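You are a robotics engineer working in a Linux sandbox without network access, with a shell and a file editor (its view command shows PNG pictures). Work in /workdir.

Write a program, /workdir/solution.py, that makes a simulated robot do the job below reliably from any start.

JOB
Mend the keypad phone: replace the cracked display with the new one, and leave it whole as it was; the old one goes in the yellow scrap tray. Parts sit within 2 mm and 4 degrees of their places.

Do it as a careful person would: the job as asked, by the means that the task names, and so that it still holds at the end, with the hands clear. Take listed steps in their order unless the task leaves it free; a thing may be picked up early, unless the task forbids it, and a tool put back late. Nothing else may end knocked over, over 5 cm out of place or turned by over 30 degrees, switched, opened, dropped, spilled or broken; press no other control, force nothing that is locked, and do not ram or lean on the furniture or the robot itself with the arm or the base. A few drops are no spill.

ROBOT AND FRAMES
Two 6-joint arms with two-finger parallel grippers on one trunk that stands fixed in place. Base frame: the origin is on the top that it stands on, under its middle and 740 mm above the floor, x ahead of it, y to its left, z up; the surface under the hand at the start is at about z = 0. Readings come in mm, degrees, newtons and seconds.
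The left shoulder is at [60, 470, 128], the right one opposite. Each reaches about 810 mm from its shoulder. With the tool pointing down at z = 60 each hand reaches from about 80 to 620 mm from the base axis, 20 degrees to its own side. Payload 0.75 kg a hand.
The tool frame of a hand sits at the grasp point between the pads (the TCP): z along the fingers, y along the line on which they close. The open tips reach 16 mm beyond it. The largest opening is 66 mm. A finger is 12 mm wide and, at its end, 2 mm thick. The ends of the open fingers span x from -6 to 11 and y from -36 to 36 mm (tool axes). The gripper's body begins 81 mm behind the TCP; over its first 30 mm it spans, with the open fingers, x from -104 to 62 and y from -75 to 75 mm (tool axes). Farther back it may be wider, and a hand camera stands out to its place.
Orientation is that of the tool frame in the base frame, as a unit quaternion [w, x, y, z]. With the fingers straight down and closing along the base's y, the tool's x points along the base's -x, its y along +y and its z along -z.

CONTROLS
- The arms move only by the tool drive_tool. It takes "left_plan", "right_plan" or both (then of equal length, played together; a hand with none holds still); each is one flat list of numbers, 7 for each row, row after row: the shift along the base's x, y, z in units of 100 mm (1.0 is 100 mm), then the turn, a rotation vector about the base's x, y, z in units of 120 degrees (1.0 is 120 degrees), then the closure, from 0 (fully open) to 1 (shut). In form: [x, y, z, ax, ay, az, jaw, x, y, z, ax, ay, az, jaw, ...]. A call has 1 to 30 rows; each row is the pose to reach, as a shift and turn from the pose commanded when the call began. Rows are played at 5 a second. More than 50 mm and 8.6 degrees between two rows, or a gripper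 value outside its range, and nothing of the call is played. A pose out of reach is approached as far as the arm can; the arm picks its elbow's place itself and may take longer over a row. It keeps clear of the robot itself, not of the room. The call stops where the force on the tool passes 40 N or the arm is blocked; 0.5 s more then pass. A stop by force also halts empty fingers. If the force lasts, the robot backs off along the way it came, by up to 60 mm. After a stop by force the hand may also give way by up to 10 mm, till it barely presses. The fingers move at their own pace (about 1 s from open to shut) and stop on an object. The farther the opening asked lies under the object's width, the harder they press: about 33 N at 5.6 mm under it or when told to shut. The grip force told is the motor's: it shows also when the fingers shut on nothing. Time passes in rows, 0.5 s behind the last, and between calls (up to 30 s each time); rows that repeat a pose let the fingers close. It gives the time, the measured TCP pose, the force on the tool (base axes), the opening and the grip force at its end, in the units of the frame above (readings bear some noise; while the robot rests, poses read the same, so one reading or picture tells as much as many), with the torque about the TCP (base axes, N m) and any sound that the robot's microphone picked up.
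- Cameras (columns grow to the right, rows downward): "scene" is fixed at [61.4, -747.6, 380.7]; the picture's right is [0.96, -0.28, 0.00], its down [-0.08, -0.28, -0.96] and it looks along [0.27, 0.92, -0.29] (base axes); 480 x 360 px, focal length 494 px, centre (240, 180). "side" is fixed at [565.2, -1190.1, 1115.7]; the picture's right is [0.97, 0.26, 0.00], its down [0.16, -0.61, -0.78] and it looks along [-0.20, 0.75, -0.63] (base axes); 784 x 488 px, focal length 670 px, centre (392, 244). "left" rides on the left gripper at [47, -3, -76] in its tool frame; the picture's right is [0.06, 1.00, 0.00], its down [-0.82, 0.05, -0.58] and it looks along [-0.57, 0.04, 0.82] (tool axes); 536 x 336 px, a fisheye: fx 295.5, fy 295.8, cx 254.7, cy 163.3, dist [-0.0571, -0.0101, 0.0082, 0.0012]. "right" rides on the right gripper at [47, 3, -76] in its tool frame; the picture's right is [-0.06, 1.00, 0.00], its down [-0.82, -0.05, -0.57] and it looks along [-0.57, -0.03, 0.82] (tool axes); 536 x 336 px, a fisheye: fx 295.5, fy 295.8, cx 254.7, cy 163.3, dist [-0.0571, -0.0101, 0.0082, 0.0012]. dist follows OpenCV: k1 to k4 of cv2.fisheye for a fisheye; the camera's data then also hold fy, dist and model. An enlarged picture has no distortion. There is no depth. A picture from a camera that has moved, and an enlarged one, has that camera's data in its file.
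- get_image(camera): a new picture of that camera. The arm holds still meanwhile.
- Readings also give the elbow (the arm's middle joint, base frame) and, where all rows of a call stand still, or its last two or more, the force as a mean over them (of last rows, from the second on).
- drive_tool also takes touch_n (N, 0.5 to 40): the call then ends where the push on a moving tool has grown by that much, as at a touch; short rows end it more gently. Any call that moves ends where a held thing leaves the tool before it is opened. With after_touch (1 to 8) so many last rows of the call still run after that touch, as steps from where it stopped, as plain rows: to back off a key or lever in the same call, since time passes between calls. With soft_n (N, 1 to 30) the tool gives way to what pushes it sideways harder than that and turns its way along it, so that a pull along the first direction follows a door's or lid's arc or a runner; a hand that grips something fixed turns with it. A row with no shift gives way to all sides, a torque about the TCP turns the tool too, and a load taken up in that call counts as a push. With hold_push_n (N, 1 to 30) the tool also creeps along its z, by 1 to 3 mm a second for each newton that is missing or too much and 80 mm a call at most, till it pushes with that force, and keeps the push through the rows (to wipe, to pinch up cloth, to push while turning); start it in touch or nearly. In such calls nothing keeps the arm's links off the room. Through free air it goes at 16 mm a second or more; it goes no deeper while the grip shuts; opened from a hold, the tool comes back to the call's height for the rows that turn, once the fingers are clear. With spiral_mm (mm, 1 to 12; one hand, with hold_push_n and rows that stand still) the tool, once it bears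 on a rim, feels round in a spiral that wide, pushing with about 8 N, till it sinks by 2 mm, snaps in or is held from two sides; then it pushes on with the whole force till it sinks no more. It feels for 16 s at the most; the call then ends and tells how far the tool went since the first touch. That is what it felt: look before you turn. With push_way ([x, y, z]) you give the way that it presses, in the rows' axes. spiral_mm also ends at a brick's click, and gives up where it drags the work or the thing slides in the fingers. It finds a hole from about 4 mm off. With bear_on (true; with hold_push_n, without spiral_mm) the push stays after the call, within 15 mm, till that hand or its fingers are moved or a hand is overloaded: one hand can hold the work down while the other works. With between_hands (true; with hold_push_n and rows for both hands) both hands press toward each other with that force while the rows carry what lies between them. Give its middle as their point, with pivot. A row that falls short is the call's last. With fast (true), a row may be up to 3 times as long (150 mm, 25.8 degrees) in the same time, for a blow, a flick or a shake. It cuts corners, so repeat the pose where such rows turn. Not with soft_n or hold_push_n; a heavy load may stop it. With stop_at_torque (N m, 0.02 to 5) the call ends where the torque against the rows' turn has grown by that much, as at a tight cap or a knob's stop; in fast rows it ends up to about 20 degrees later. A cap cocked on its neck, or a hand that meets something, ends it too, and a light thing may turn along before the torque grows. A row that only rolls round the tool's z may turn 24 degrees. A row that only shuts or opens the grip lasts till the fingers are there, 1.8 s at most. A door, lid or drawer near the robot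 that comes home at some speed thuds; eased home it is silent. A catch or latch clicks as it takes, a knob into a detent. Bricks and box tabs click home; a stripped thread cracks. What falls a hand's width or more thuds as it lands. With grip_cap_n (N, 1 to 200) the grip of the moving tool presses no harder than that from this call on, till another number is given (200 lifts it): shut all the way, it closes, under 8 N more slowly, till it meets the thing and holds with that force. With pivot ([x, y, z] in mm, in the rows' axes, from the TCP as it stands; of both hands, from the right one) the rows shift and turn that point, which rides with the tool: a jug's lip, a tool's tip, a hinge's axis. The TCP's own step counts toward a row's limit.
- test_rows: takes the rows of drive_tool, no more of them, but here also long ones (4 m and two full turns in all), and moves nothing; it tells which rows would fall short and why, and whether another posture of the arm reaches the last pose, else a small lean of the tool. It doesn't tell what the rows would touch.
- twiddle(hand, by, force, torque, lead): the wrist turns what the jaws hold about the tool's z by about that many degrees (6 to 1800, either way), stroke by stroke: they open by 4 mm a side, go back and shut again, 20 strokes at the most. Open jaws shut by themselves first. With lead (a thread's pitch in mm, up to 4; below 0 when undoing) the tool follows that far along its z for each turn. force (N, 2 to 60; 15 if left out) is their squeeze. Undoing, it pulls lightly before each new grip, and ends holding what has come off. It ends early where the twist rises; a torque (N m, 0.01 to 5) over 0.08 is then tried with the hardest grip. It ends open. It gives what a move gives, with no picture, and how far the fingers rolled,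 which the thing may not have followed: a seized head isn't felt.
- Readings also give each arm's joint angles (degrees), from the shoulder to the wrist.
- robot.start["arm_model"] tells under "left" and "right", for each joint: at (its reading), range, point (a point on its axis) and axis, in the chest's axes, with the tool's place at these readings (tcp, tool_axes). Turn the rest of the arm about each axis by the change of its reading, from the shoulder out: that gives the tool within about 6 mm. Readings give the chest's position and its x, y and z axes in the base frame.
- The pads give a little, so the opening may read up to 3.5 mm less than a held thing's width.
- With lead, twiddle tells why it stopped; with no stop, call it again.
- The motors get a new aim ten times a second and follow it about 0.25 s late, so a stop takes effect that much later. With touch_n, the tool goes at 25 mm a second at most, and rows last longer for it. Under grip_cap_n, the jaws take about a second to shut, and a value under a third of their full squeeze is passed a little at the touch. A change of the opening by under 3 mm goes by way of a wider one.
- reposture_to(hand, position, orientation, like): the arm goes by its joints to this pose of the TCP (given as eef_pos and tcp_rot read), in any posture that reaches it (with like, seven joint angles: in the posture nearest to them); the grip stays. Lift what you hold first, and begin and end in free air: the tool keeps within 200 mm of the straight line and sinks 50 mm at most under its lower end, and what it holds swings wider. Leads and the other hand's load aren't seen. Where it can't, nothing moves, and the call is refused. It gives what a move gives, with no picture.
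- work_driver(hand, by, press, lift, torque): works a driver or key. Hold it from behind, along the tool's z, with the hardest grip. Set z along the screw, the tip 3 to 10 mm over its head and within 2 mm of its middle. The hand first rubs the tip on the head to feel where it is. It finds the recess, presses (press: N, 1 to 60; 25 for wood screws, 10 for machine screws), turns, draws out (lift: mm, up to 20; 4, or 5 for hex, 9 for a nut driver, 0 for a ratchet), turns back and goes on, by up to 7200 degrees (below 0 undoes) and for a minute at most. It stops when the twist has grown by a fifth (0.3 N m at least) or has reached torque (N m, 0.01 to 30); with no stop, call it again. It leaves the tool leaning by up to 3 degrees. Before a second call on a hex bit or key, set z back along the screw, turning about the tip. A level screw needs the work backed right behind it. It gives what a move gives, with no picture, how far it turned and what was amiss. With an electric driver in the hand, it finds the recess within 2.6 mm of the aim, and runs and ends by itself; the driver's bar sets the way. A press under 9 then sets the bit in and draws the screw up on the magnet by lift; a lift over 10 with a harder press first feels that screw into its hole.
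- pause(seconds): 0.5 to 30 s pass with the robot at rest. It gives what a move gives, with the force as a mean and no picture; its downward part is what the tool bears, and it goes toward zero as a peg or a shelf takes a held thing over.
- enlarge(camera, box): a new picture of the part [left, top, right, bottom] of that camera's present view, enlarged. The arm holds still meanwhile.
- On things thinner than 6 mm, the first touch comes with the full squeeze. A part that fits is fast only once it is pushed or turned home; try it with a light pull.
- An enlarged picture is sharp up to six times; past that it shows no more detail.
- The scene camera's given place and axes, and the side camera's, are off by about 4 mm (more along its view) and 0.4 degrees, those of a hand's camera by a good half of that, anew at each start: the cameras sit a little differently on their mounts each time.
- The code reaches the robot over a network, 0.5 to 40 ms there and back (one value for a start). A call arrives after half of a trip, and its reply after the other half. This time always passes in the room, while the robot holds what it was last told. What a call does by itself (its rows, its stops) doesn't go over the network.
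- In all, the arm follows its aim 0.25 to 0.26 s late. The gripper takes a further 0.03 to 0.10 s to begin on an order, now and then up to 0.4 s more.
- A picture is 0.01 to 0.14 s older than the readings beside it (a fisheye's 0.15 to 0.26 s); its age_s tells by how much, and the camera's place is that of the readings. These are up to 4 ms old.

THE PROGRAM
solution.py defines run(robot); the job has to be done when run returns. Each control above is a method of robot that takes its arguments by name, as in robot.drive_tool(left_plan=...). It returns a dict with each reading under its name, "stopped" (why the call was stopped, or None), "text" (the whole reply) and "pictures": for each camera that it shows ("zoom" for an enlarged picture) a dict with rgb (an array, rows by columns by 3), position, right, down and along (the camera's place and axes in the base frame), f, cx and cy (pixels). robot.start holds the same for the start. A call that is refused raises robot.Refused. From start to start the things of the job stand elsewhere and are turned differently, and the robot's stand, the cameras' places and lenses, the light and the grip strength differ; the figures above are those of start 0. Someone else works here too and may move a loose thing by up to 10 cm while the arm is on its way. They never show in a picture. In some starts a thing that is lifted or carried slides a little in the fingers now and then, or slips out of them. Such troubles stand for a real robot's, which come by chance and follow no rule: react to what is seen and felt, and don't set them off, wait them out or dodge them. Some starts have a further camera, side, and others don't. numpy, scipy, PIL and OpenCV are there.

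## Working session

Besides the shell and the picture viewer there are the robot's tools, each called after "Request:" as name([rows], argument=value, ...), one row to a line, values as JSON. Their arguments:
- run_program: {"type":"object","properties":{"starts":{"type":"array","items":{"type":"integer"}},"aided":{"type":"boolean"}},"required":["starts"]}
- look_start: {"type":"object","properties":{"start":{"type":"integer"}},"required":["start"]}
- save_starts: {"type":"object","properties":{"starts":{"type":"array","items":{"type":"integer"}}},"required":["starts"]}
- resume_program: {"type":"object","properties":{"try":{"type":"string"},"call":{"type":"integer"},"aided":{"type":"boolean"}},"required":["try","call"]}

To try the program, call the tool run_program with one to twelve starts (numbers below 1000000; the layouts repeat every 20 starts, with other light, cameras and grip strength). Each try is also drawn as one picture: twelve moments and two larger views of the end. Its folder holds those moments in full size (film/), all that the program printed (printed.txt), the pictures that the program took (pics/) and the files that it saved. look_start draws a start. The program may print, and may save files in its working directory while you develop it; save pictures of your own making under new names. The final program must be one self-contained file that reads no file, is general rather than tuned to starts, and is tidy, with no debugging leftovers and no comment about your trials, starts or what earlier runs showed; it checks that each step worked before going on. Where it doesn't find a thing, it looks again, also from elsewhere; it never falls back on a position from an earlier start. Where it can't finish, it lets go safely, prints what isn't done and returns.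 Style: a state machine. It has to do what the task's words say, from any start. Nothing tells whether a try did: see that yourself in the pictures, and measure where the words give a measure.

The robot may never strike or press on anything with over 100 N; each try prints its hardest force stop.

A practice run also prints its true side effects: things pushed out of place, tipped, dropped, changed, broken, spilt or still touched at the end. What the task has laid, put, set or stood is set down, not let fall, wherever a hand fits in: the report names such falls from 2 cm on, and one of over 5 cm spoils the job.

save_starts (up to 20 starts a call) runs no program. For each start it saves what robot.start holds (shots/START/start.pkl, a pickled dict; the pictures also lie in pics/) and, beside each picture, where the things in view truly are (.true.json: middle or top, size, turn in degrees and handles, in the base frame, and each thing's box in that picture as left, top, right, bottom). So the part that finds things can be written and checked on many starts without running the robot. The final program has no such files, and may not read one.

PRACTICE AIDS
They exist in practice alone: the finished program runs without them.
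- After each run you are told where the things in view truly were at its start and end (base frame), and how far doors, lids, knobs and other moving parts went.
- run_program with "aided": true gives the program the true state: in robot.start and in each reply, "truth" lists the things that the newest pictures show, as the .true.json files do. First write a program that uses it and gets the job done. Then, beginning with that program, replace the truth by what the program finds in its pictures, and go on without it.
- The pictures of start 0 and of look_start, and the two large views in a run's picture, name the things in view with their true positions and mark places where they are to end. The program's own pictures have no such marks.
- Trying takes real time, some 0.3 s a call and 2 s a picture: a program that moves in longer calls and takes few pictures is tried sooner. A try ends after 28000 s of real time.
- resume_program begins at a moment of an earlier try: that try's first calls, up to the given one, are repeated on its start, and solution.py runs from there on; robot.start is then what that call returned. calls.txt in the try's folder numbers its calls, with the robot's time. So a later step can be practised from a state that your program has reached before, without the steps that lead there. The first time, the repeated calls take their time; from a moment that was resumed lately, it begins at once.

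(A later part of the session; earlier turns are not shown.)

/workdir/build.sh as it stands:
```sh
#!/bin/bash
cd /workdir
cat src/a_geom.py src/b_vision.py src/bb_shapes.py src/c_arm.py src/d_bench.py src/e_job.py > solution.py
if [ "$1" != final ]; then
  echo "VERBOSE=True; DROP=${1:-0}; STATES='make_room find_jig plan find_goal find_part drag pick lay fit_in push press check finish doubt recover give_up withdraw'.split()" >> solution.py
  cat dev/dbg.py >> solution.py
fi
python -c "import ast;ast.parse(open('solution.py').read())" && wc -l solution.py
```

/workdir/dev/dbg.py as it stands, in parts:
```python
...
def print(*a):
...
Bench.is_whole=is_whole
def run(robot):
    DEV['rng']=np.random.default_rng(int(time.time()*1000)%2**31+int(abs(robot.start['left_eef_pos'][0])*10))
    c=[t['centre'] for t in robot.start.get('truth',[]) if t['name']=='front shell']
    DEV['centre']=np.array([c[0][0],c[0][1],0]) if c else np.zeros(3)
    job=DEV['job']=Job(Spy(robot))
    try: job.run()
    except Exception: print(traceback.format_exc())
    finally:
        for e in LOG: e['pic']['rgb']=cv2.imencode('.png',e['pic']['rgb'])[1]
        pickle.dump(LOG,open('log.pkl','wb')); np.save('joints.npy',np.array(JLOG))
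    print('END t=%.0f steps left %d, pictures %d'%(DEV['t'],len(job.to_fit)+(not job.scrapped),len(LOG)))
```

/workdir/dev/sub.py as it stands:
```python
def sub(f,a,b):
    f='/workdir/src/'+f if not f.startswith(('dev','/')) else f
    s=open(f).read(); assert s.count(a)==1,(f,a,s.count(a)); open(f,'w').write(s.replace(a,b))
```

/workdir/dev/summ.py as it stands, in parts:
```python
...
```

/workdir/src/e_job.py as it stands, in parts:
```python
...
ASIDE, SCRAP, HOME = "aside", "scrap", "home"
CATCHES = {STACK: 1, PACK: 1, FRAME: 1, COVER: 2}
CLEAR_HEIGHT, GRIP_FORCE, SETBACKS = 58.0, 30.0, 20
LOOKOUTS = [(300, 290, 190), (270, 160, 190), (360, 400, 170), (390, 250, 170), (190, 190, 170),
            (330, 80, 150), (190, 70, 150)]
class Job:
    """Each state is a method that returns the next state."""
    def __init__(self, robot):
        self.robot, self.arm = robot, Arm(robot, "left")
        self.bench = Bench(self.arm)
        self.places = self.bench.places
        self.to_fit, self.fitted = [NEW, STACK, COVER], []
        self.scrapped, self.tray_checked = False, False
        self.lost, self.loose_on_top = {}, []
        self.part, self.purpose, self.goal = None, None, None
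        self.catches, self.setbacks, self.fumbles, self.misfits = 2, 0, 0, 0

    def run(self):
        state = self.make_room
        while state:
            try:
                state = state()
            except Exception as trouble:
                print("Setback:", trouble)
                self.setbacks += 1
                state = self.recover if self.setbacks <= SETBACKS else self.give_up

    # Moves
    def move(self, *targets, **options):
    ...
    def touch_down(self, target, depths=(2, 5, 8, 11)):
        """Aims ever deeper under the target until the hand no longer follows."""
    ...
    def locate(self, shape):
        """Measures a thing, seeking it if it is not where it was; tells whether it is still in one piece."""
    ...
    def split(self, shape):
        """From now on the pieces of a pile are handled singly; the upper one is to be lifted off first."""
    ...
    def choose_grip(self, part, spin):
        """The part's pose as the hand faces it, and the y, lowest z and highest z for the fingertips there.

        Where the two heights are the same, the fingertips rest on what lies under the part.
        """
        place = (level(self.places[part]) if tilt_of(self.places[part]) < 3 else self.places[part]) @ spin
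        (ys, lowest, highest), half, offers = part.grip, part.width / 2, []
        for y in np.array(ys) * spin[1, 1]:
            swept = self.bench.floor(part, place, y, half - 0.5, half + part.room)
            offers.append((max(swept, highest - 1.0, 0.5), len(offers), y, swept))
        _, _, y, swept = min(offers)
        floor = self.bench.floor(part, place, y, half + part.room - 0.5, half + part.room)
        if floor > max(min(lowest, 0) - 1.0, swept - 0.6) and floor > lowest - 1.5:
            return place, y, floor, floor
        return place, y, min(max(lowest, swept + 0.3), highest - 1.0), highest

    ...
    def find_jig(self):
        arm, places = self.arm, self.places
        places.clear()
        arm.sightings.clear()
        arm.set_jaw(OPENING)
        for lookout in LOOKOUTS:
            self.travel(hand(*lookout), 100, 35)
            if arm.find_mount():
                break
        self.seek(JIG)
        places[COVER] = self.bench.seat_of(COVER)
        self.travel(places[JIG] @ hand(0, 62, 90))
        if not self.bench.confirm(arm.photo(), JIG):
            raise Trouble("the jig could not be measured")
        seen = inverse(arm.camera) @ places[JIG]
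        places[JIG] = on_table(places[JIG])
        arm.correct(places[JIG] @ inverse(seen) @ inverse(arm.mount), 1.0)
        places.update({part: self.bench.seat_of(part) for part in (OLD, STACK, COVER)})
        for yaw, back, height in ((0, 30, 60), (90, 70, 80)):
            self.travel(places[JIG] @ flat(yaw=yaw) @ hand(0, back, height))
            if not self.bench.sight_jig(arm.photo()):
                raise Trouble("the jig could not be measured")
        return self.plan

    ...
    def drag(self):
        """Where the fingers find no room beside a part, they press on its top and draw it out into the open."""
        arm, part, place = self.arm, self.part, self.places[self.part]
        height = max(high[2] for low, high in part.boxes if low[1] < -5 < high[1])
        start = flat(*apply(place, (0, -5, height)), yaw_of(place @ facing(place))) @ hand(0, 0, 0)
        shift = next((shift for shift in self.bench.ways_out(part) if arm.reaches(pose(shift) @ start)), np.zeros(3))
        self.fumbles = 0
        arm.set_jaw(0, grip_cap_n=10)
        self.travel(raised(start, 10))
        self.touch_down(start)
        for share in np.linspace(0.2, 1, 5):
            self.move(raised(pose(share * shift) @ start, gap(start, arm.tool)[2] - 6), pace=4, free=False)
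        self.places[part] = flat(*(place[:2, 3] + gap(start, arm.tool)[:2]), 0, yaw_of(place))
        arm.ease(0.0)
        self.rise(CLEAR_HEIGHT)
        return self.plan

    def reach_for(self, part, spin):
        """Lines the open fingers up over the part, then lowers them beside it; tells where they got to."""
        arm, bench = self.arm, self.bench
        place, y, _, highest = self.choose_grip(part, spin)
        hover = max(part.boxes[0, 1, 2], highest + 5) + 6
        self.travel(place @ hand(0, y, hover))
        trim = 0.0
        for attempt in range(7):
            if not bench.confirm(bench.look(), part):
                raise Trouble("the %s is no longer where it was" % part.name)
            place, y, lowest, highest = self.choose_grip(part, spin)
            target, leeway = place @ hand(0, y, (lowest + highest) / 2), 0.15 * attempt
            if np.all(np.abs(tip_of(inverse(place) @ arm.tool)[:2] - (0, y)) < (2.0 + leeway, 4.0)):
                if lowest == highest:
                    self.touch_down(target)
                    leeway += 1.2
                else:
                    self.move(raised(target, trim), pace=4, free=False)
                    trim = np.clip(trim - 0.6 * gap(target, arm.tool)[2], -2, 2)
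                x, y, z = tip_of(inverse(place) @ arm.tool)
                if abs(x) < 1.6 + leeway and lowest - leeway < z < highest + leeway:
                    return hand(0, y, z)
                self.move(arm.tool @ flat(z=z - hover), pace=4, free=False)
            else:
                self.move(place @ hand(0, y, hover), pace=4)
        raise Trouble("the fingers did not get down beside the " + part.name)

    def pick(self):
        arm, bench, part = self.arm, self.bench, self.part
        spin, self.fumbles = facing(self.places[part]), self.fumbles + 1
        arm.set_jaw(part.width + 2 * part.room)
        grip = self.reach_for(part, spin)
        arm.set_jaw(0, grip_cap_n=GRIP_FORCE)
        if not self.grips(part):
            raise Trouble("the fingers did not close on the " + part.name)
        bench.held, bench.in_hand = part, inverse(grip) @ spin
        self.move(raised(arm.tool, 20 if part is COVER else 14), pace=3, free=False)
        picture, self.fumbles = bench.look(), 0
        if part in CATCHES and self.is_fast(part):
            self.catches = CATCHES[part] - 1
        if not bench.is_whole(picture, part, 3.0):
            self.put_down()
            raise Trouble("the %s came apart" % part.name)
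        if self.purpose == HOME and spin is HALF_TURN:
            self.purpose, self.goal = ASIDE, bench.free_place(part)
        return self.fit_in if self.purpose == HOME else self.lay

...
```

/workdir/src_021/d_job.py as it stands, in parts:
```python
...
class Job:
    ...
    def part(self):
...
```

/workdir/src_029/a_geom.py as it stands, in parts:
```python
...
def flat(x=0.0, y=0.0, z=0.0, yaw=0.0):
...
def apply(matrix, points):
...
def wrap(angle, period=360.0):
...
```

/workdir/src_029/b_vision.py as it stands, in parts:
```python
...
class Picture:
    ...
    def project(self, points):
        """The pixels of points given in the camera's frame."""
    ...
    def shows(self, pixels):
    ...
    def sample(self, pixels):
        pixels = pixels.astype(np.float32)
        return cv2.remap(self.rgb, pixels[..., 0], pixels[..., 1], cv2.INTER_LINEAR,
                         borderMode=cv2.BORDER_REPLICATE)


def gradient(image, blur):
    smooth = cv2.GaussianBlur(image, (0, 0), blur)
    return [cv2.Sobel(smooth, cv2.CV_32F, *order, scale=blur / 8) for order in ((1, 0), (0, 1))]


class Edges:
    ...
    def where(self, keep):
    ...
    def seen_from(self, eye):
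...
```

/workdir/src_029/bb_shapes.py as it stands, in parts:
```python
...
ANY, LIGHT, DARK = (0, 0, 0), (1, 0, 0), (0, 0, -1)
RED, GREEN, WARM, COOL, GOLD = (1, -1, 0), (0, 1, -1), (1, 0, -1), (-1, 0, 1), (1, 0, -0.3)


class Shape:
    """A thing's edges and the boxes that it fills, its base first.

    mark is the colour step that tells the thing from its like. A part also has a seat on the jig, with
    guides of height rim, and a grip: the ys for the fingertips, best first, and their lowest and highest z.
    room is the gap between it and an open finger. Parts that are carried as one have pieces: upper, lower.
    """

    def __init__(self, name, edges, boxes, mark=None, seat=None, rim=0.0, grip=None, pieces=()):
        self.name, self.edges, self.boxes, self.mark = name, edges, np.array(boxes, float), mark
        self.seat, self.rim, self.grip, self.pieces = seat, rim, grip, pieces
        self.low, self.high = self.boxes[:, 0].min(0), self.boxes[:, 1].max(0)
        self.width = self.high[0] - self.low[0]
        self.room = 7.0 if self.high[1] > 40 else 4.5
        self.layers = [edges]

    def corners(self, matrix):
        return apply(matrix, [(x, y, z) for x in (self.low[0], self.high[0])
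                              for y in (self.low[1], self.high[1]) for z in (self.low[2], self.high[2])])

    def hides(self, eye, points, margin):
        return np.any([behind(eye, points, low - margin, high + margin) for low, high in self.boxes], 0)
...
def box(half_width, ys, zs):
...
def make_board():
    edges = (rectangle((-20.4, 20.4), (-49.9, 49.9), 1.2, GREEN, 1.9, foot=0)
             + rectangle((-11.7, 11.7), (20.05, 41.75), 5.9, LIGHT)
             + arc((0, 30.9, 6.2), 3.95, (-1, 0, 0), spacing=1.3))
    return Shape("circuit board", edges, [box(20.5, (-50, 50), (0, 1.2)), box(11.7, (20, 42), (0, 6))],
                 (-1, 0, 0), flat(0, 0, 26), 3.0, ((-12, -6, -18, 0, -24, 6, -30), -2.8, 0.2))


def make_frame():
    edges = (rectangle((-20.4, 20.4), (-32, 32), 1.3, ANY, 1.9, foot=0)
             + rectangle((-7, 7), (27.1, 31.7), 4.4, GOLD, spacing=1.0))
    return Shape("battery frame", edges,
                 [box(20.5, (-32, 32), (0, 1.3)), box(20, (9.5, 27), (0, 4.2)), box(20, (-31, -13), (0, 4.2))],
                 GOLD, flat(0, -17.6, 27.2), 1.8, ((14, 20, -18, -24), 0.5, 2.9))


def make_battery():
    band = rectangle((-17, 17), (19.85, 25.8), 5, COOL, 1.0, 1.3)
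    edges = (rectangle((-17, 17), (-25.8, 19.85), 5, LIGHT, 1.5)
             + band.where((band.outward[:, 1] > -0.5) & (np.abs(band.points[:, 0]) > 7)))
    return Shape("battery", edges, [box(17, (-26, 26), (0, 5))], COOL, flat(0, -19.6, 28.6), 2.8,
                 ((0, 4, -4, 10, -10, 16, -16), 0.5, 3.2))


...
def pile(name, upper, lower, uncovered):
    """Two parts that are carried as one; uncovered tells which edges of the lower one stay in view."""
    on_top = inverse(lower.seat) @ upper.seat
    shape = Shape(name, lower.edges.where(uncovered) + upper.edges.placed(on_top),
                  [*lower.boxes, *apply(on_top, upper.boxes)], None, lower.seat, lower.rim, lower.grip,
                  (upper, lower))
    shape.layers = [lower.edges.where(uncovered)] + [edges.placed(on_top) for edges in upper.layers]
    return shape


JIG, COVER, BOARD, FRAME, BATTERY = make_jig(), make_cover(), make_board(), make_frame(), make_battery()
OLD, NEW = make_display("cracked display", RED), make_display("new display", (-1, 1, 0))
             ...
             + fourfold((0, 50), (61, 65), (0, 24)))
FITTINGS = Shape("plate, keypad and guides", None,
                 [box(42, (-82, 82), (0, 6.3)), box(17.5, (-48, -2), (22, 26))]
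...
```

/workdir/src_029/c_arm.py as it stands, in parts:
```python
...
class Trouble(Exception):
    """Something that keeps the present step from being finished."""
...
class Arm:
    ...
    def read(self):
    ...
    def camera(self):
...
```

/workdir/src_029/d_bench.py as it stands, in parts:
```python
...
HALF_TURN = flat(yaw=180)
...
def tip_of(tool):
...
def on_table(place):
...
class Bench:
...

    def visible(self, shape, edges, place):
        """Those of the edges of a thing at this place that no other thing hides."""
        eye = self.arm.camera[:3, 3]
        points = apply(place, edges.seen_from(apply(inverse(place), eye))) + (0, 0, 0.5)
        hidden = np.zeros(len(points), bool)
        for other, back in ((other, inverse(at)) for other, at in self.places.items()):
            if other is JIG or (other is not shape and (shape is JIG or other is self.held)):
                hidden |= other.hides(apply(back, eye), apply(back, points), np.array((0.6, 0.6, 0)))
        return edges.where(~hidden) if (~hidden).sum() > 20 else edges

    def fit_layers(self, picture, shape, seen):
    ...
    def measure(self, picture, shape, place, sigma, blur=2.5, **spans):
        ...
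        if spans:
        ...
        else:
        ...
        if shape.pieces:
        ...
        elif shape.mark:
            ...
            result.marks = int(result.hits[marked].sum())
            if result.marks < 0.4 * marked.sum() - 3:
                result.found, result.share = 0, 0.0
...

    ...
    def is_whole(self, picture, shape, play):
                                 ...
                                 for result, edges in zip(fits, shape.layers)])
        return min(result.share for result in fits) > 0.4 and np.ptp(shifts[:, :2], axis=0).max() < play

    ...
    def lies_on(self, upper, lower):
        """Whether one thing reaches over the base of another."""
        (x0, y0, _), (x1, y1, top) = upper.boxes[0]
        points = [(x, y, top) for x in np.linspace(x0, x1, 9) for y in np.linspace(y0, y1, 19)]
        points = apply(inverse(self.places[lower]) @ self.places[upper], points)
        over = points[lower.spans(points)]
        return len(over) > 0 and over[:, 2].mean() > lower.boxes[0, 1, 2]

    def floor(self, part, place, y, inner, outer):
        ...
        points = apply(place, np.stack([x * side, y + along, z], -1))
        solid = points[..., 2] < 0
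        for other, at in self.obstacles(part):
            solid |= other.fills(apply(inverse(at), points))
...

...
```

View /workdir/v/a.png

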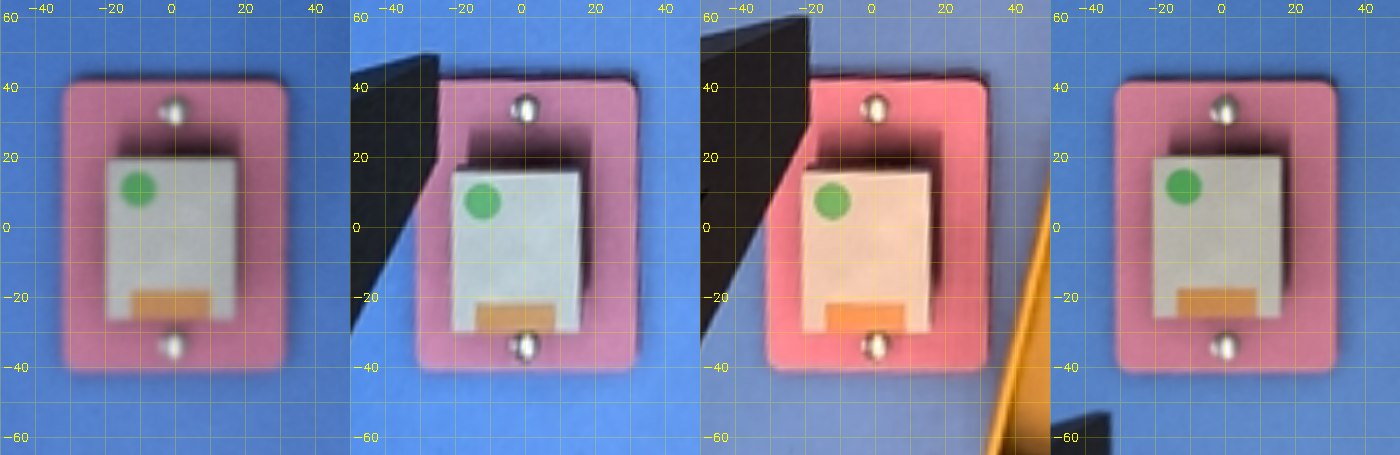

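```bash
cd /workdir && cp -r src src_031 && cat > /tmp/e.py <<'E'
exec(open('dev/sub.py').read())
# vision
sub('b_vision.py','''                         borderMode=cv2.BORDER_REPLICATE)

''','''                         borderMode=cv2.BORDER_REPLICATE)

    def has_tint(self, pixels, tint):
        """Which pixels are of a tint: a hue, how far they may be from it, and their least saturation."""
        hue, saturation, _ = cv2.cvtColor(self.sample(pixels[None]) / 255, cv2.COLOR_RGB2HSV)[0].T
        return (np.abs(wrap(hue - tint[0])) < tint[1]) & (saturation > tint[2])

''')
# shapes
sub('bb_shapes.py','''(-1, 0, 1), (1, 0, -0.3)
''','''(-1, 0, 1), (1, 0, -0.3)
GOLD_TINT, GREEN_TINT, BLUE_TINT = (51, 21, 0.25), (125, 55, 0.12), (222, 28, 0.2)
''')
sub('bb_shapes.py','''    mark is the colour step that tells the thing from its like. A part also has a seat on the jig, with
    guides of height rim, and a grip: the ys for the fingertips, best first, and their lowest and highest z.
    room is the gap between it and an open finger. Parts that are carried as one have pieces: upper, lower.
    """

    def __init__(self, name, edges, boxes, mark=None, seat=None, rim=0.0, grip=None, pieces=()):
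        self.name, self.edges, self.boxes, self.mark = name, edges, np.array(boxes, float), mark
        self.seat, self.rim, self.grip, self.pieces = seat, rim, grip, pieces
        self.low, self.high = self.boxes[:, 0].min(0), self.boxes[:, 1].max(0)
        self.width = self.high[0] - self.low[0]
''','''    Its mark (a colour step) and its patches (tints at points) tell the thing from its like. A part also has a
    seat on the jig, with guides of height rim, and a grip: the ys for the fingertips, best first, and their
    lowest and highest z. room is the gap between it and an open finger. Parts that are carried as one have
    pieces: upper, lower.
    """

    def __init__(self, name, edges, boxes, mark=None, seat=None, rim=0.0, grip=None, patches=(), pieces=()):
        self.name, self.edges, self.boxes, self.mark = name, edges, np.array(boxes, float), mark
        self.seat, self.rim, self.grip, self.patches, self.pieces = seat, rim, grip, patches, pieces
        self.low, self.high = self.boxes[:, 0].min(0), self.boxes[:, 1].max(0)
        self.width, self.top = self.high[0] - self.low[0], self.boxes[self.boxes[:, 0, 1] < 10, 1, 2].max()
''')
sub('bb_shapes.py','''((-12, -6, -18, 0, -24, 6, -30), -2.8, 0.2))''','''((-12, -6, -18, 0, -24, 6, -30), -2.8, 0.2),
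                 [(GREEN_TINT, [(x, y, 1.2) for x in (-17, 17) for y in (-45, -25, -5, 22, 34, 46)])])''')
sub('bb_shapes.py','''((14, 20, -18, -24), 0.5, 2.9))''','''((14, 20, -18, -24), 1.0, 3.2),
                 [(GOLD_TINT, [(x, 29.4, 4.4) for x in (-5, -2, 2, 5)])])''')
sub('bb_shapes.py','''COOL, flat(0, -19.6, 28.6), 2.8,
                 ((0, 4, -4, 10, -10, 16, -16), 0.5, 3.2))''','''LIGHT, flat(0, -19.6, 28.6), 2.8,
                 ((0, 4, -4, 10, -10, 16, -16), 0.8, 3.8),
                 [(BLUE_TINT, [(x, 23, 5) for x in (-13, -9, 9, 13)]),
                  (GOLD_TINT, [(x, 23.7, 5) for x in (-4.5, 0, 4.5)])])''')
sub('bb_shapes.py','''                  (upper, lower))''','''                  pieces=(upper, lower))''')
sub('bb_shapes.py','''FITTINGS = Shape(''','''STAND = Shape("stand of the new display", None, [box(32, (-42, 42), (0, 5.5)), box(13, (-18, 18), (0, 11))])
FITTINGS = Shape(''')
# bench
sub('d_bench.py','''    def visible(self, shape, edges, place):
        """Those of the edges of a thing at this place that no other thing hides."""
        eye = self.arm.camera[:3, 3]
        points = apply(place, edges.seen_from(apply(inverse(place), eye))) + (0, 0, 0.5)
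        hidden = np.zeros(len(points), bool)
        for other, back in ((other, inverse(at)) for other, at in self.places.items()):
            if other is JIG or (other is not shape and (shape is JIG or other is self.held)):
                hidden |= other.hides(apply(back, eye), apply(back, points), np.array((0.6, 0.6, 0)))
        return edges.where(~hidden) if (~hidden).sum() > 20 else edges
''','''    def in_sight(self, shape, points):
        """Which points of a thing no other thing hides from the camera."""
        eye, hidden = self.arm.camera[:3, 3], np.zeros(len(points), bool)
        for other, back in ((other, inverse(at)) for other, at in self.places.items()):
            if other is JIG or (other is not shape and shape is not self.held):
                hidden |= other.hides(apply(back, eye), apply(back, points + (0, 0, 0.5)), np.array((0.6, 0.6, 0)))
        return ~hidden

    def visible(self, shape, edges, place):
        """Those of the edges of a thing at this place that are in sight."""
        eye = apply(inverse(place), self.arm.camera[:3, 3])
        shown = self.in_sight(shape, apply(place, edges.seen_from(eye)))
        return edges.where(shown) if shown.sum() > 20 else edges

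    def has_tints(self, picture, shape, seen):
        """Whether each patch of a thing has its tint, as far as it is in sight."""
        for tint, points in shape.patches:
            pixels = picture.project(apply(seen, points))
            shown = picture.shows(pixels) & self.in_sight(shape, apply(self.arm.camera @ seen, points))
            if picture.has_tint(pixels, tint)[shown].sum() < (shown.sum() - 1) / 2:
                return False
        return True
''')
sub('d_bench.py','''marked.sum() - 3:''','''marked.sum() - 3 or not self.has_tints(picture, shape, result.seen):''')
sub('d_bench.py','''        return min(result.share for result in fits) > 0.4 and np.ptp(shifts[:, :2], axis=0).max() < play''',
'''        return (all(result.share > 0.4 or result.visible.sum() < 15 for result in fits)
                and np.ptp(shifts[:, :2], axis=0).max() < play)''')
sub('d_bench.py','''        """Whether one thing reaches over the base of another."""
        (x0, y0, _), (x1, y1, top) = upper.boxes[0]
        points = [(x, y, top) for x''','''        """Whether one thing reaches over another."""
        (x0, y0, _), (x1, y1, _) = upper.boxes[0]
        points = [(x, y, upper.top) for x''')
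sub('d_bench.py','''> lower.boxes[0, 1, 2]''','''> lower.top''')
sub('d_bench.py','''        solid = points[..., 2] < 0
''','''        lowest = part.corners(place)[:, 2].min()
        solid = points[..., 2] < (lowest if lowest < 3 else 0)
''')
# job
sub('e_job.py','''CLEAR_HEIGHT, GRIP_FORCE, SETBACKS = 58.0, 30.0, 20
''','''CLEAR_HEIGHT, GRIP_FORCE = 58.0, 30.0
MOST_SETBACKS, MOST_STATES = 20, 400
''')
sub('e_job.py','''self.catches, self.setbacks, self.fumbles, self.misfits = 2, 0, 0, 0''','''self.catches, self.fumbles, self.misfits = 2, 0, 0''')
sub('e_job.py','''        state = self.make_room
        while state:
            try:
                state = state()
            except Exception as trouble:
                print("Setback:", trouble)
                self.setbacks += 1
                state = self.recover if self.setbacks <= SETBACKS else self.give_up
''','''        state, states, setbacks = self.make_room, 0, 0
        while state:
            if states > MOST_STATES or setbacks > MOST_SETBACKS:
                state = self.give_up
            try:
                state, states = state(), states + 1
            except Exception as trouble:
                print("Setback:", trouble)
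                state, setbacks = self.recover, setbacks + 1
''')
sub('e_job.py','''        if floor > max(min(lowest, 0) - 1.0, swept - 0.6) and floor > lowest - 1.5:''','''        if floor > max(swept - 0.6, highest - 2.2):''')
sub('e_job.py','''                raise Trouble("the jig could not be measured")
        return self.plan
''','''                raise Trouble("the jig could not be measured")
        return self.find_spare

    def find_spare(self):
        """The phone is opened only once the new display has been seen."""
        self.locate(NEW)
        if self.places[NEW][2, 3] > 8:
            self.places[STAND] = on_table(self.places[NEW])
        return self.plan
''')
sub('e_job.py','''        height = max(high[2] for low, high in part.boxes if low[1] < -5 < high[1])
        start = flat(*apply(place, (0, -5, height)),''','''        start = flat(*apply(place, (0, -5, part.top)),''')
sub('e_job.py','''        trim = 0.0
        for attempt in range(7):''','''        trim, blocks = 0.0, 0
        for attempt in range(7):''')
sub('e_job.py','''                    self.touch_down(target)
                    leeway += 1.2
''','''                    self.touch_down(target)
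                    lowest, leeway = lowest - 3, leeway + 1.2
''')
sub('e_job.py','''                self.move(arm.tool @ flat(z=z - hover), pace=4, free=False)
''','''                self.move(arm.tool @ flat(z=z - hover), pace=4, free=False)
                blocks += z > highest + 2.5
                if blocks > 1:
                    break
''')
sub('e_job.py','''        if self.purpose == HOME and spin is HALF_TURN:''','''        if self.purpose == HOME and (spin is HALF_TURN or tip_of(grip)[2] < part.grip[1] - 1.8):''')
sub('dev/dbg.py',"NOTHING","NOTHING") if 0 else None
E
python /tmp/e.py && sed -i "s/find_jig plan/find_jig find_spare plan/" build.sh && ./build.sh 4 && grep -n "tip_of(grip)\|TIP" src/e_job.py; python dev/summ.py 031 | cut -c1-1500
```

```text
1649 solution.py
403:        if self.purpose == HOME and (spin is HALF_TURN or tip_of(grip)[2] < part.grip[1] - 1.8):
031_start11 | cov>a@43 <pop> | stack>a@91 <pop> <DROP row 4> **stack left the fingers** | stack>a@132 | old>s@192 | new>h@240 fit_in <DROP row 6> **arm was stopped: dev drop**(2) | new>h@285 fit_in <DROP row 20> **new display left the fingers**(2) | new>h@325 fit_in(5) | stack>h@360 fit_in <DROP row 10> **stack left the fingers**(2) | stack>h@401 fit_in <snap>(4) | cov>h@441 fit_in <snap>(6) **END t=492 steps left 0, pictures 74**
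031_start12 | cov>a@43 <pop> | stack>a@91 <pop> <DROP row 18> **stack left the fingers** | stack>a@157 **stack came apart** | stack>a@210 **stack came apart** | stack>a@262 **stack came apart** | stack>a@315 **stack came apart** | stack>a@368 | old>s@424 | new>h@474 fit_in <DROP row 4> **new display left the fingers**(2) | new>h@539 fit_in(5) | stack>h@586 fit_in <DROP row 4> **stack left the fingers**(2) | pack>a@664 <DROP row 5> **frame with battery left the fingers** | batt>a@730 **battery is no longer where it was** | batt>a@758 **battery is no longer where it was** drag | batt>a@839 **battery is no longer where it was** | batt>a@862 **battery is no longer where it was** drag **battery could not be measured** **battery could not be measured** **battery could not be measured** **battery could not be measured** **battery could not be measured** **battery could not be measured** **battery could not be measured** **battery could not be measured** **battery could not be measured** give_up **END t=1111 steps left 4, pictures 166**
031_start13 | cov>a@43 <pop> | stack>a@91 **fingers did not close on the stack** | stack>a@118 <pop> | old>s@174 | new>h@221 fit_in <DROP row 8> **new display left the fingers**(2) | new>h@259 fit_in(5) | stack>h@303 fit_in <DROP row 2> **stack left the fingers**(2) **battery could not be measured** **battery could not be measured** **battery could not be measured** **battery could not be measured** **battery could not be measured** | batt>a@475 **fingers did not close on the battery** | batt>a@507 **fingers did not close on the battery** drag | batt>a@583 **battery could not be measured** **battery could not be measured** **battery could not be measured** **battery could not be measured** **battery could not be measured** **battery frame could not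 be measured** **battery frame could not be measured** **circuit board could not be measured** | board>h@820 fit_in <DROP row 23> **circuit board left the fingers**(2) **circuit board could not be measured** **circuit board could not be measured** give_up **END t=913 steps left 4, pictures 113**
031_start15 | cov>a@44 <pop> | stack>a@91 <pop> | old>s@156 | new>h@205 fit_in(5) | stack>h@242 fit_in <DROP row 11> **stack left the fingers**(2) | stack>h@284 fit_in <DROP row 7> **stack left the fingers**(2) | stack>h@323 fit_in <DROP row 3> **stack left the fingers**(2) | stack>h@361 fit_in(4) <snap> | cov>h@400 fit_in <snap>(9) **END t=457 steps left 0, pictures 72**
031_start16 | cov>a@43 <pop> <DROP row 4> **battery cover left the fingers** | cov>a@85 | stack>a@135 <pop> | old>s@190 | new>h@246 fit_in(4) | stack>h@282 fit_in <DROP row 23> **stack left the fingers**(2) | stack>h@324 fit_in <DROP row 0> **stack left the fingers**(2) | stack>h@360 fit_in <snap>(5) | cov>h@407 fit_in(7) <snap> **END t=460 steps left 0, pictures 71**
031_start18 | cov>a@38 <pop> | stack>a@86 <pop> <DROP row 16> **stack left the fingers** | pack>a@152 <DROP row 7> **frame with battery left the fingers** | pack>a@196 | old>s@265 | new>h@313 fit_in <DROP row 5> **new display left the fingers**(2) | new>h@346 fit_in <DROP row 1> **new display left the fingers**(3) | new>h@380 **fingers did not get down beside the new display** | new>h@437 **fingers did not get down beside the new display** drag | new>h@532 **fingers did not get down beside the new display** | new>h@584 fit_in(5) | board>h@655 fit_in **Setback: a place is out of the arm's reach**(31) **Setback: a place is out of the arm's reach** | board>h@809 **circuit board is no longer where it was** | board>h@826 **circuit board is no longer where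 it was** | board>h@843 **circuit board is no longer where it was** | board>h@874 **circuit board is no longer where it was** | board>h@890 **circuit board is no longer where it was** | board>h@908 **circuit board is no longer where it was** | board>h@924 **circuit board is no longer where it was** | board>h@941 fit_in **circuit board did not go into its seat**(37) <the force on the tool passed its limit at 45 N (the readings are from after the stop)> **arm was stopped: stopped in row 7 (left hand): the force on the tool passed its limit at 45 N (the readings are from after the stop); the commanded pose is now the measured one** | board>h@1095 **fingers did not get down beside the circuit board** drag drag | board>h@1235 **fingers
031_start22 | cov>a@38 <pop> | stack>a@86 <pop> | old>s@143 | new>h@191 <the held thing left the tool> **new display left the fingers** | new>h@218 fit_in <DROP row 4> **new display left the fingers**(2) | new>h@278 fit_in <DROP row 5> **new display left the fingers**(3) | new>h@316 fit_in(5) drag drag drag drag drag drag drag drag <"left hand out of reach, approached as far as the arm can: row 1 (row 1: the arm would meet the robots body; short by 5.0 mm and 0.0 degrees)"> drag drag drag drag drag drag **Setback: a place is out of the arm's reach** **Setback: a place is out of the arm's reach** **Setback: a place is out of the arm's reach** **Setback: a place is out of the arm's reach** **Setback: a place is out of the arm's reach** **Setback: a place is out of the arm's reach** **Setback: a place is out of the arm's reach** **Setback: a place is out of the arm's reach** **Setback: a place is out of the arm's reach** **Setback: a place is out of the arm's reach** **Setback: a place is out of the arm's reach** **Setback: a place is out of the arm's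 reach** **Setback: a place is out of the arm's reach** **Setback: a place is out of the arm's reach** **Setback: a place is out of the arm's reach** **Setback: a place is out of the arm's reach** **Setback: a place is out of the arm's reach** **Setback: a place is out of the arm's reach** give_up **END t=881 steps left 2, pictures 68**
031_start23 | cov>a@37 <pop> | stack>a@85 <pop> <DROP row 20> **stack left the fingers** | pack>a@143 <DROP row 10> **frame with battery left the fingers** | pack>a@192 <DROP row 10> **frame with battery left the fingers** | pack>a@234 | board>a@292 | old>s@352 <the held thing left the tool> **cracked display left the fingers** drag | old>s@440 **fingers did not get down beside the cracked display** | old>s@493 **fingers did not get down beside the cracked display** drag drag drag | old>s@654 <the force on the tool passed its limit at 41 N (the readings are from after the stop)> | new>h@702 fit_in <DROP row 6> **new display left the fingers**(2) | new>h@735 fit_in(5) | board>h@775 fit_in(5) **circuit board does not lie in its place** | board>h@820 fit_in(5) | pack>h@863 fit_in <snap>(4) | cov>h@904 fit_in(4) <snap> **END t=954 steps left 0, pictures 129**
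```

```bash
cd /workdir && sed -i 's/DROP=${1:-0};/DROP=${1:-0}; SPLIT=${2:-0};/' build.sh && python - <<'E'
exec(open('dev/sub.py').read())
sub('dev/dbg.py','''def run(robot):
''','''_check=Job.check
def check(self):
    r=_check(self)
    if SPLIT and self.purpose==ASIDE and self.part.pieces and self.part in self.to_fit and self.part in self.places:
        print('      >>',DEV['t'],['SPLIT']); self.split(self.part)
    return r
Job.check=check
def run(robot):
''')
E
./build.sh 0 1
```

```text
1656 solution.py
```

Request:
run_program(starts=[14,17,19], aided=true)

```text
start 14: the program ran to its end; ended at 715 s after 392 calls; force stops 0; side effects: none; picture: runs/032_start14/film.png
truly, at the start (base frame, mm): new display middle [233.0, 170.0, 14.0], turned -90.0 degrees; front shell middle [263.0, -20.0, 24.0], turned -90.0 degrees; battery cover middle [263.0, -20.0, 29.0], turned -90.0 degrees; yellow scrap tray top [368.0, 195.0, 4.0], turned 90.0 degrees; scrap tray middle [368.0, 195.0, 12.0], turned -90.0 degrees; leaflet middle [581.0, 83.0, 133.0], turned -85.0 degrees; loudspeaker middle [279.0, -435.0, 15.0], turned -90.0 degrees; wide camera middle [335.0, -435.0, 15.0], turned -90.0 degrees; headphone socket middle [223.0, -435.0, 16.0], turned -90.0 degrees
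truly, at the end (base frame, mm): new display middle [263.0, 6.0, 24.0], turned -90.0 degrees; front shell middle [263.0, -20.0, 24.0], turned -90.0 degrees; battery cover middle [263.0, -20.0, 29.0], turned -90.0 degrees; cracked display middle [367.0, 195.0, 6.0], turned -90.0 degrees; yellow scrap tray top [368.0, 195.0, 4.0], turned 90.0 degrees; scrap tray middle [368.0, 195.0, 12.0], turned -90.0 degrees; leaflet middle [581.0, 83.0, 133.0], turned -85.0 degrees; wide camera middle [335.0, -435.0, 15.0], turned -90.0 degrees; loudspeaker middle [279.0, -435.0, 15.0], turned -90.0 degrees; card reader middle [391.0, -435.0, 15.0], turned -90.0 degrees; headphone socket middle [223.0, -435.0, 16.0], turned -90.0 degrees; zoom camera middle [335.0, -493.0, 15.0], turned -90.0 degrees; vibration motor middle [279.0, -493.0, 15.0], turned -90.0 degrees; camera bezel middle [391.0, -493.0, 15.0], turned -90.0 degrees; small parts board middle [316.0, -493.0, 7.0], turned -90.0 degrees; earpiece middle [223.0, -493.0, 15.0], turned -90.0 degrees
END t=715 steps left 0, pictures 112

start 17: the program ran to its end; ended at 599 s after 334 calls; force stops 0; side effects: none; picture: runs/032_start17/film.png
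truly, at the start (base frame, mm): new display middle [233.0, 170.0, 14.0], turned -90.0 degrees; front shell middle [263.0, -20.0, 24.0], turned -90.0 degrees; battery cover middle [263.0, -20.0, 29.0], turned -90.0 degrees; yellow scrap tray top [368.0, 195.0, 4.0], turned 90.0 degrees; leaflet middle [576.0, -78.0, 133.0], turned -85.0 degrees; scrap tray middle [368.0, 195.0, 12.0], turned -90.0 degrees; wide camera middle [335.0, -435.0, 15.0], turned -90.0 degrees; card reader middle [391.0, -435.0, 15.0], turned -90.0 degrees; loudspeaker middle [279.0, -435.0, 15.0], turned -90.0 degrees; headphone socket middle [223.0, -435.0, 16.0], turned -90.0 degrees
truly, at the end (base frame, mm): new display middle [263.0, 6.0, 24.0], turned -90.0 degrees; front shell middle [263.0, -20.0, 24.0], turned -90.0 degrees; battery cover middle [263.0, -20.0, 29.0], turned -90.0 degrees; cracked display middle [368.0, 195.0, 6.0], turned -90.0 degrees; yellow scrap tray top [368.0, 195.0, 4.0], turned 90.0 degrees; scrap tray middle [368.0, 195.0, 12.0], turned -90.0 degrees; wide camera middle [335.0, -435.0, 15.0], turned -90.0 degrees; loudspeaker middle [279.0, -435.0, 15.0], turned -90.0 degrees; card reader middle [391.0, -435.0, 15.0], turned -90.0 degrees; headphone socket middle [223.0, -435.0, 16.0], turned -90.0 degrees; zoom camera middle [335.0, -493.0, 15.0], turned -90.0 degrees; vibration motor middle [279.0, -493.0, 15.0], turned -90.0 degrees; camera bezel middle [391.0, -493.0, 15.0], turned -90.0 degrees; small parts board middle [316.0, -493.0, 7.0], turned -90.0 degrees; earpiece middle [223.0, -493.0, 15.0], turned -90.0 degrees; chip shield middle [335.0, -551.0, 15.0], turned -90.0 degrees
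END t=599 steps left 0, pictures 93

start 19: the program ran to its end; ended at 1422 s after 749 calls; force stops 0; side effects: none; picture: runs/032_start19/film.png
truly, at the start (base frame, mm): new display middle [233.0, 170.0, 14.0], turned -90.0 degrees; front shell middle [263.0, -20.0, 24.0], turned -90.0 degrees; battery cover middle [263.0, -20.0, 29.0], turned -90.0 degrees; yellow scrap tray top [368.0, 195.0, 4.0], turned 90.0 degrees; scrap tray middle [368.0, 195.0, 12.0], turned -90.0 degrees; leaflet middle [564.0, -70.0, 133.0], turned -83.0 degrees; loudspeaker middle [279.0, -435.0, 15.0], turned -90.0 degrees; wide camera middle [335.0, -435.0, 15.0], turned -90.0 degrees; headphone socket middle [223.0, -435.0, 16.0], turned -90.0 degrees
truly, at the end (base frame, mm): new display middle [263.0, 6.0, 24.0], turned -90.0 degrees; front shell middle [263.0, -20.0, 24.0], turned -90.0 degrees; battery cover middle [263.0, -20.0, 29.0], turned -90.0 degrees; cracked display middle [367.0, 195.0, 6.0], turned -90.0 degrees; yellow scrap tray top [368.0, 195.0, 4.0], turned 90.0 degrees; scrap tray middle [368.0, 195.0, 12.0], turned -90.0 degrees; wide camera middle [335.0, -435.0, 15.0], turned -90.0 degrees; loudspeaker middle [279.0, -435.0, 15.0], turned -90.0 degrees; card reader middle [391.0, -435.0, 15.0], turned -90.0 degrees; headphone socket middle [223.0, -435.0, 16.0], turned -90.0 degrees; zoom camera middle [335.0, -493.0, 15.0], turned -90.0 degrees; vibration motor middle [279.0, -493.0, 15.0], turned -90.0 degrees; camera bezel middle [391.0, -493.0, 15.0], turned -90.0 degrees; small parts board middle [316.0, -493.0, 7.0], turned -90.0 degrees; earpiece middle [223.0, -493.0, 15.0], turned -90.0 degrees; chip shield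 middle [335.0, -551.0, 15.0], turned -90.0 degrees
END t=1422 steps left 0, pictures 213
```

```bash
cd /workdir && python dev/summ.py 032 | cut -c1-2500
```

```text
032_start14 | cov>a@56 <pop> | stack>a@105 **fingers did not close on the stack** | stack>a@137 <pop> <SPLIT> | pack>a@189 <SPLIT> | batt>a@235 **scrap tray could not be measured** | old>s@353 | new>h@392 fit_in(11) | board>h@440 fit_in(5) | frame>h@493 fit_in <snap>(5) **battery frame does not lie in its place** | frame>h@542 <pop> fit_in <snap>(6) | batt>h@619 fit_in(4) | cov>h@661 fit_in(6) <snap> **END t=715 steps left 0, pictures 112**
032_start17 | cov>a@61 <pop> | stack>a@114 <pop> <SPLIT> | pack>a@175 <SPLIT> | batt>a@220 | old>s@312 | new>h@350 fit_in(7) | board>h@390 fit_in(7) | frame>h@453 fit_in(5) <snap> | batt>h@498 fit_in(6) | cov>h@544 fit_in(6) <snap> **END t=599 steps left 0, pictures 93**
032_start19 | cov>a@68 <pop> | stack>a@117 <pop> <SPLIT> | pack>a@168 <SPLIT> | batt>a@217 **fingers did not close on the battery** | batt>a@256 | old>s@341 | new>h@377 fit_in(4) | board>h@416 fit_in(5) | frame>h@476 fit_in <snap>(5) **battery frame does not lie in its place** | frame>h@523 <pop> fit_in <the held thing left the tool> **battery frame left the fingers**(4) **battery frame could not be measured** | frame>h@577 **battery frame is no longer where it was** drag | batt>a@659 | frame>h@726 fit_in **battery frame did not go into its seat**(26) doubt | frame>h@864 fit_in <snap>(4) **battery frame does not lie in its place** | frame>h@908 <pop> fit_in <snap>(4) **battery frame does not lie in its place** | frame>h@944 **battery frame is no longer where it was** | frame>h@959 **battery frame is no longer where it was** | frame>h@977 <pop> fit_in <snap>(5) **battery frame does not lie in its place**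 | frame>h@1028 <pop> fit_in <snap>(4) **battery frame does not lie in its place** | frame>h@1066 <pop> fit_in <snap>(4) **battery frame does not lie in its place** | frame>h@1104 <pop> fit_in(4) <snap> **battery frame does not lie in its place** | frame>h@1161 <pop> fit_in <snap>(5) **battery frame does not lie in its place** | frame>h@1204 **battery frame is no longer where it was** | frame>h@1228 <pop> fit_in <snap>(7) **battery frame does not lie in its place** | frame>h@1281 **fingers did not close on the battery frame** | batt>h@1313 fit_in(8) | cov>h@1365 fit_in(8) <snap> **END t=1422 steps left 0, pictures 213**
```

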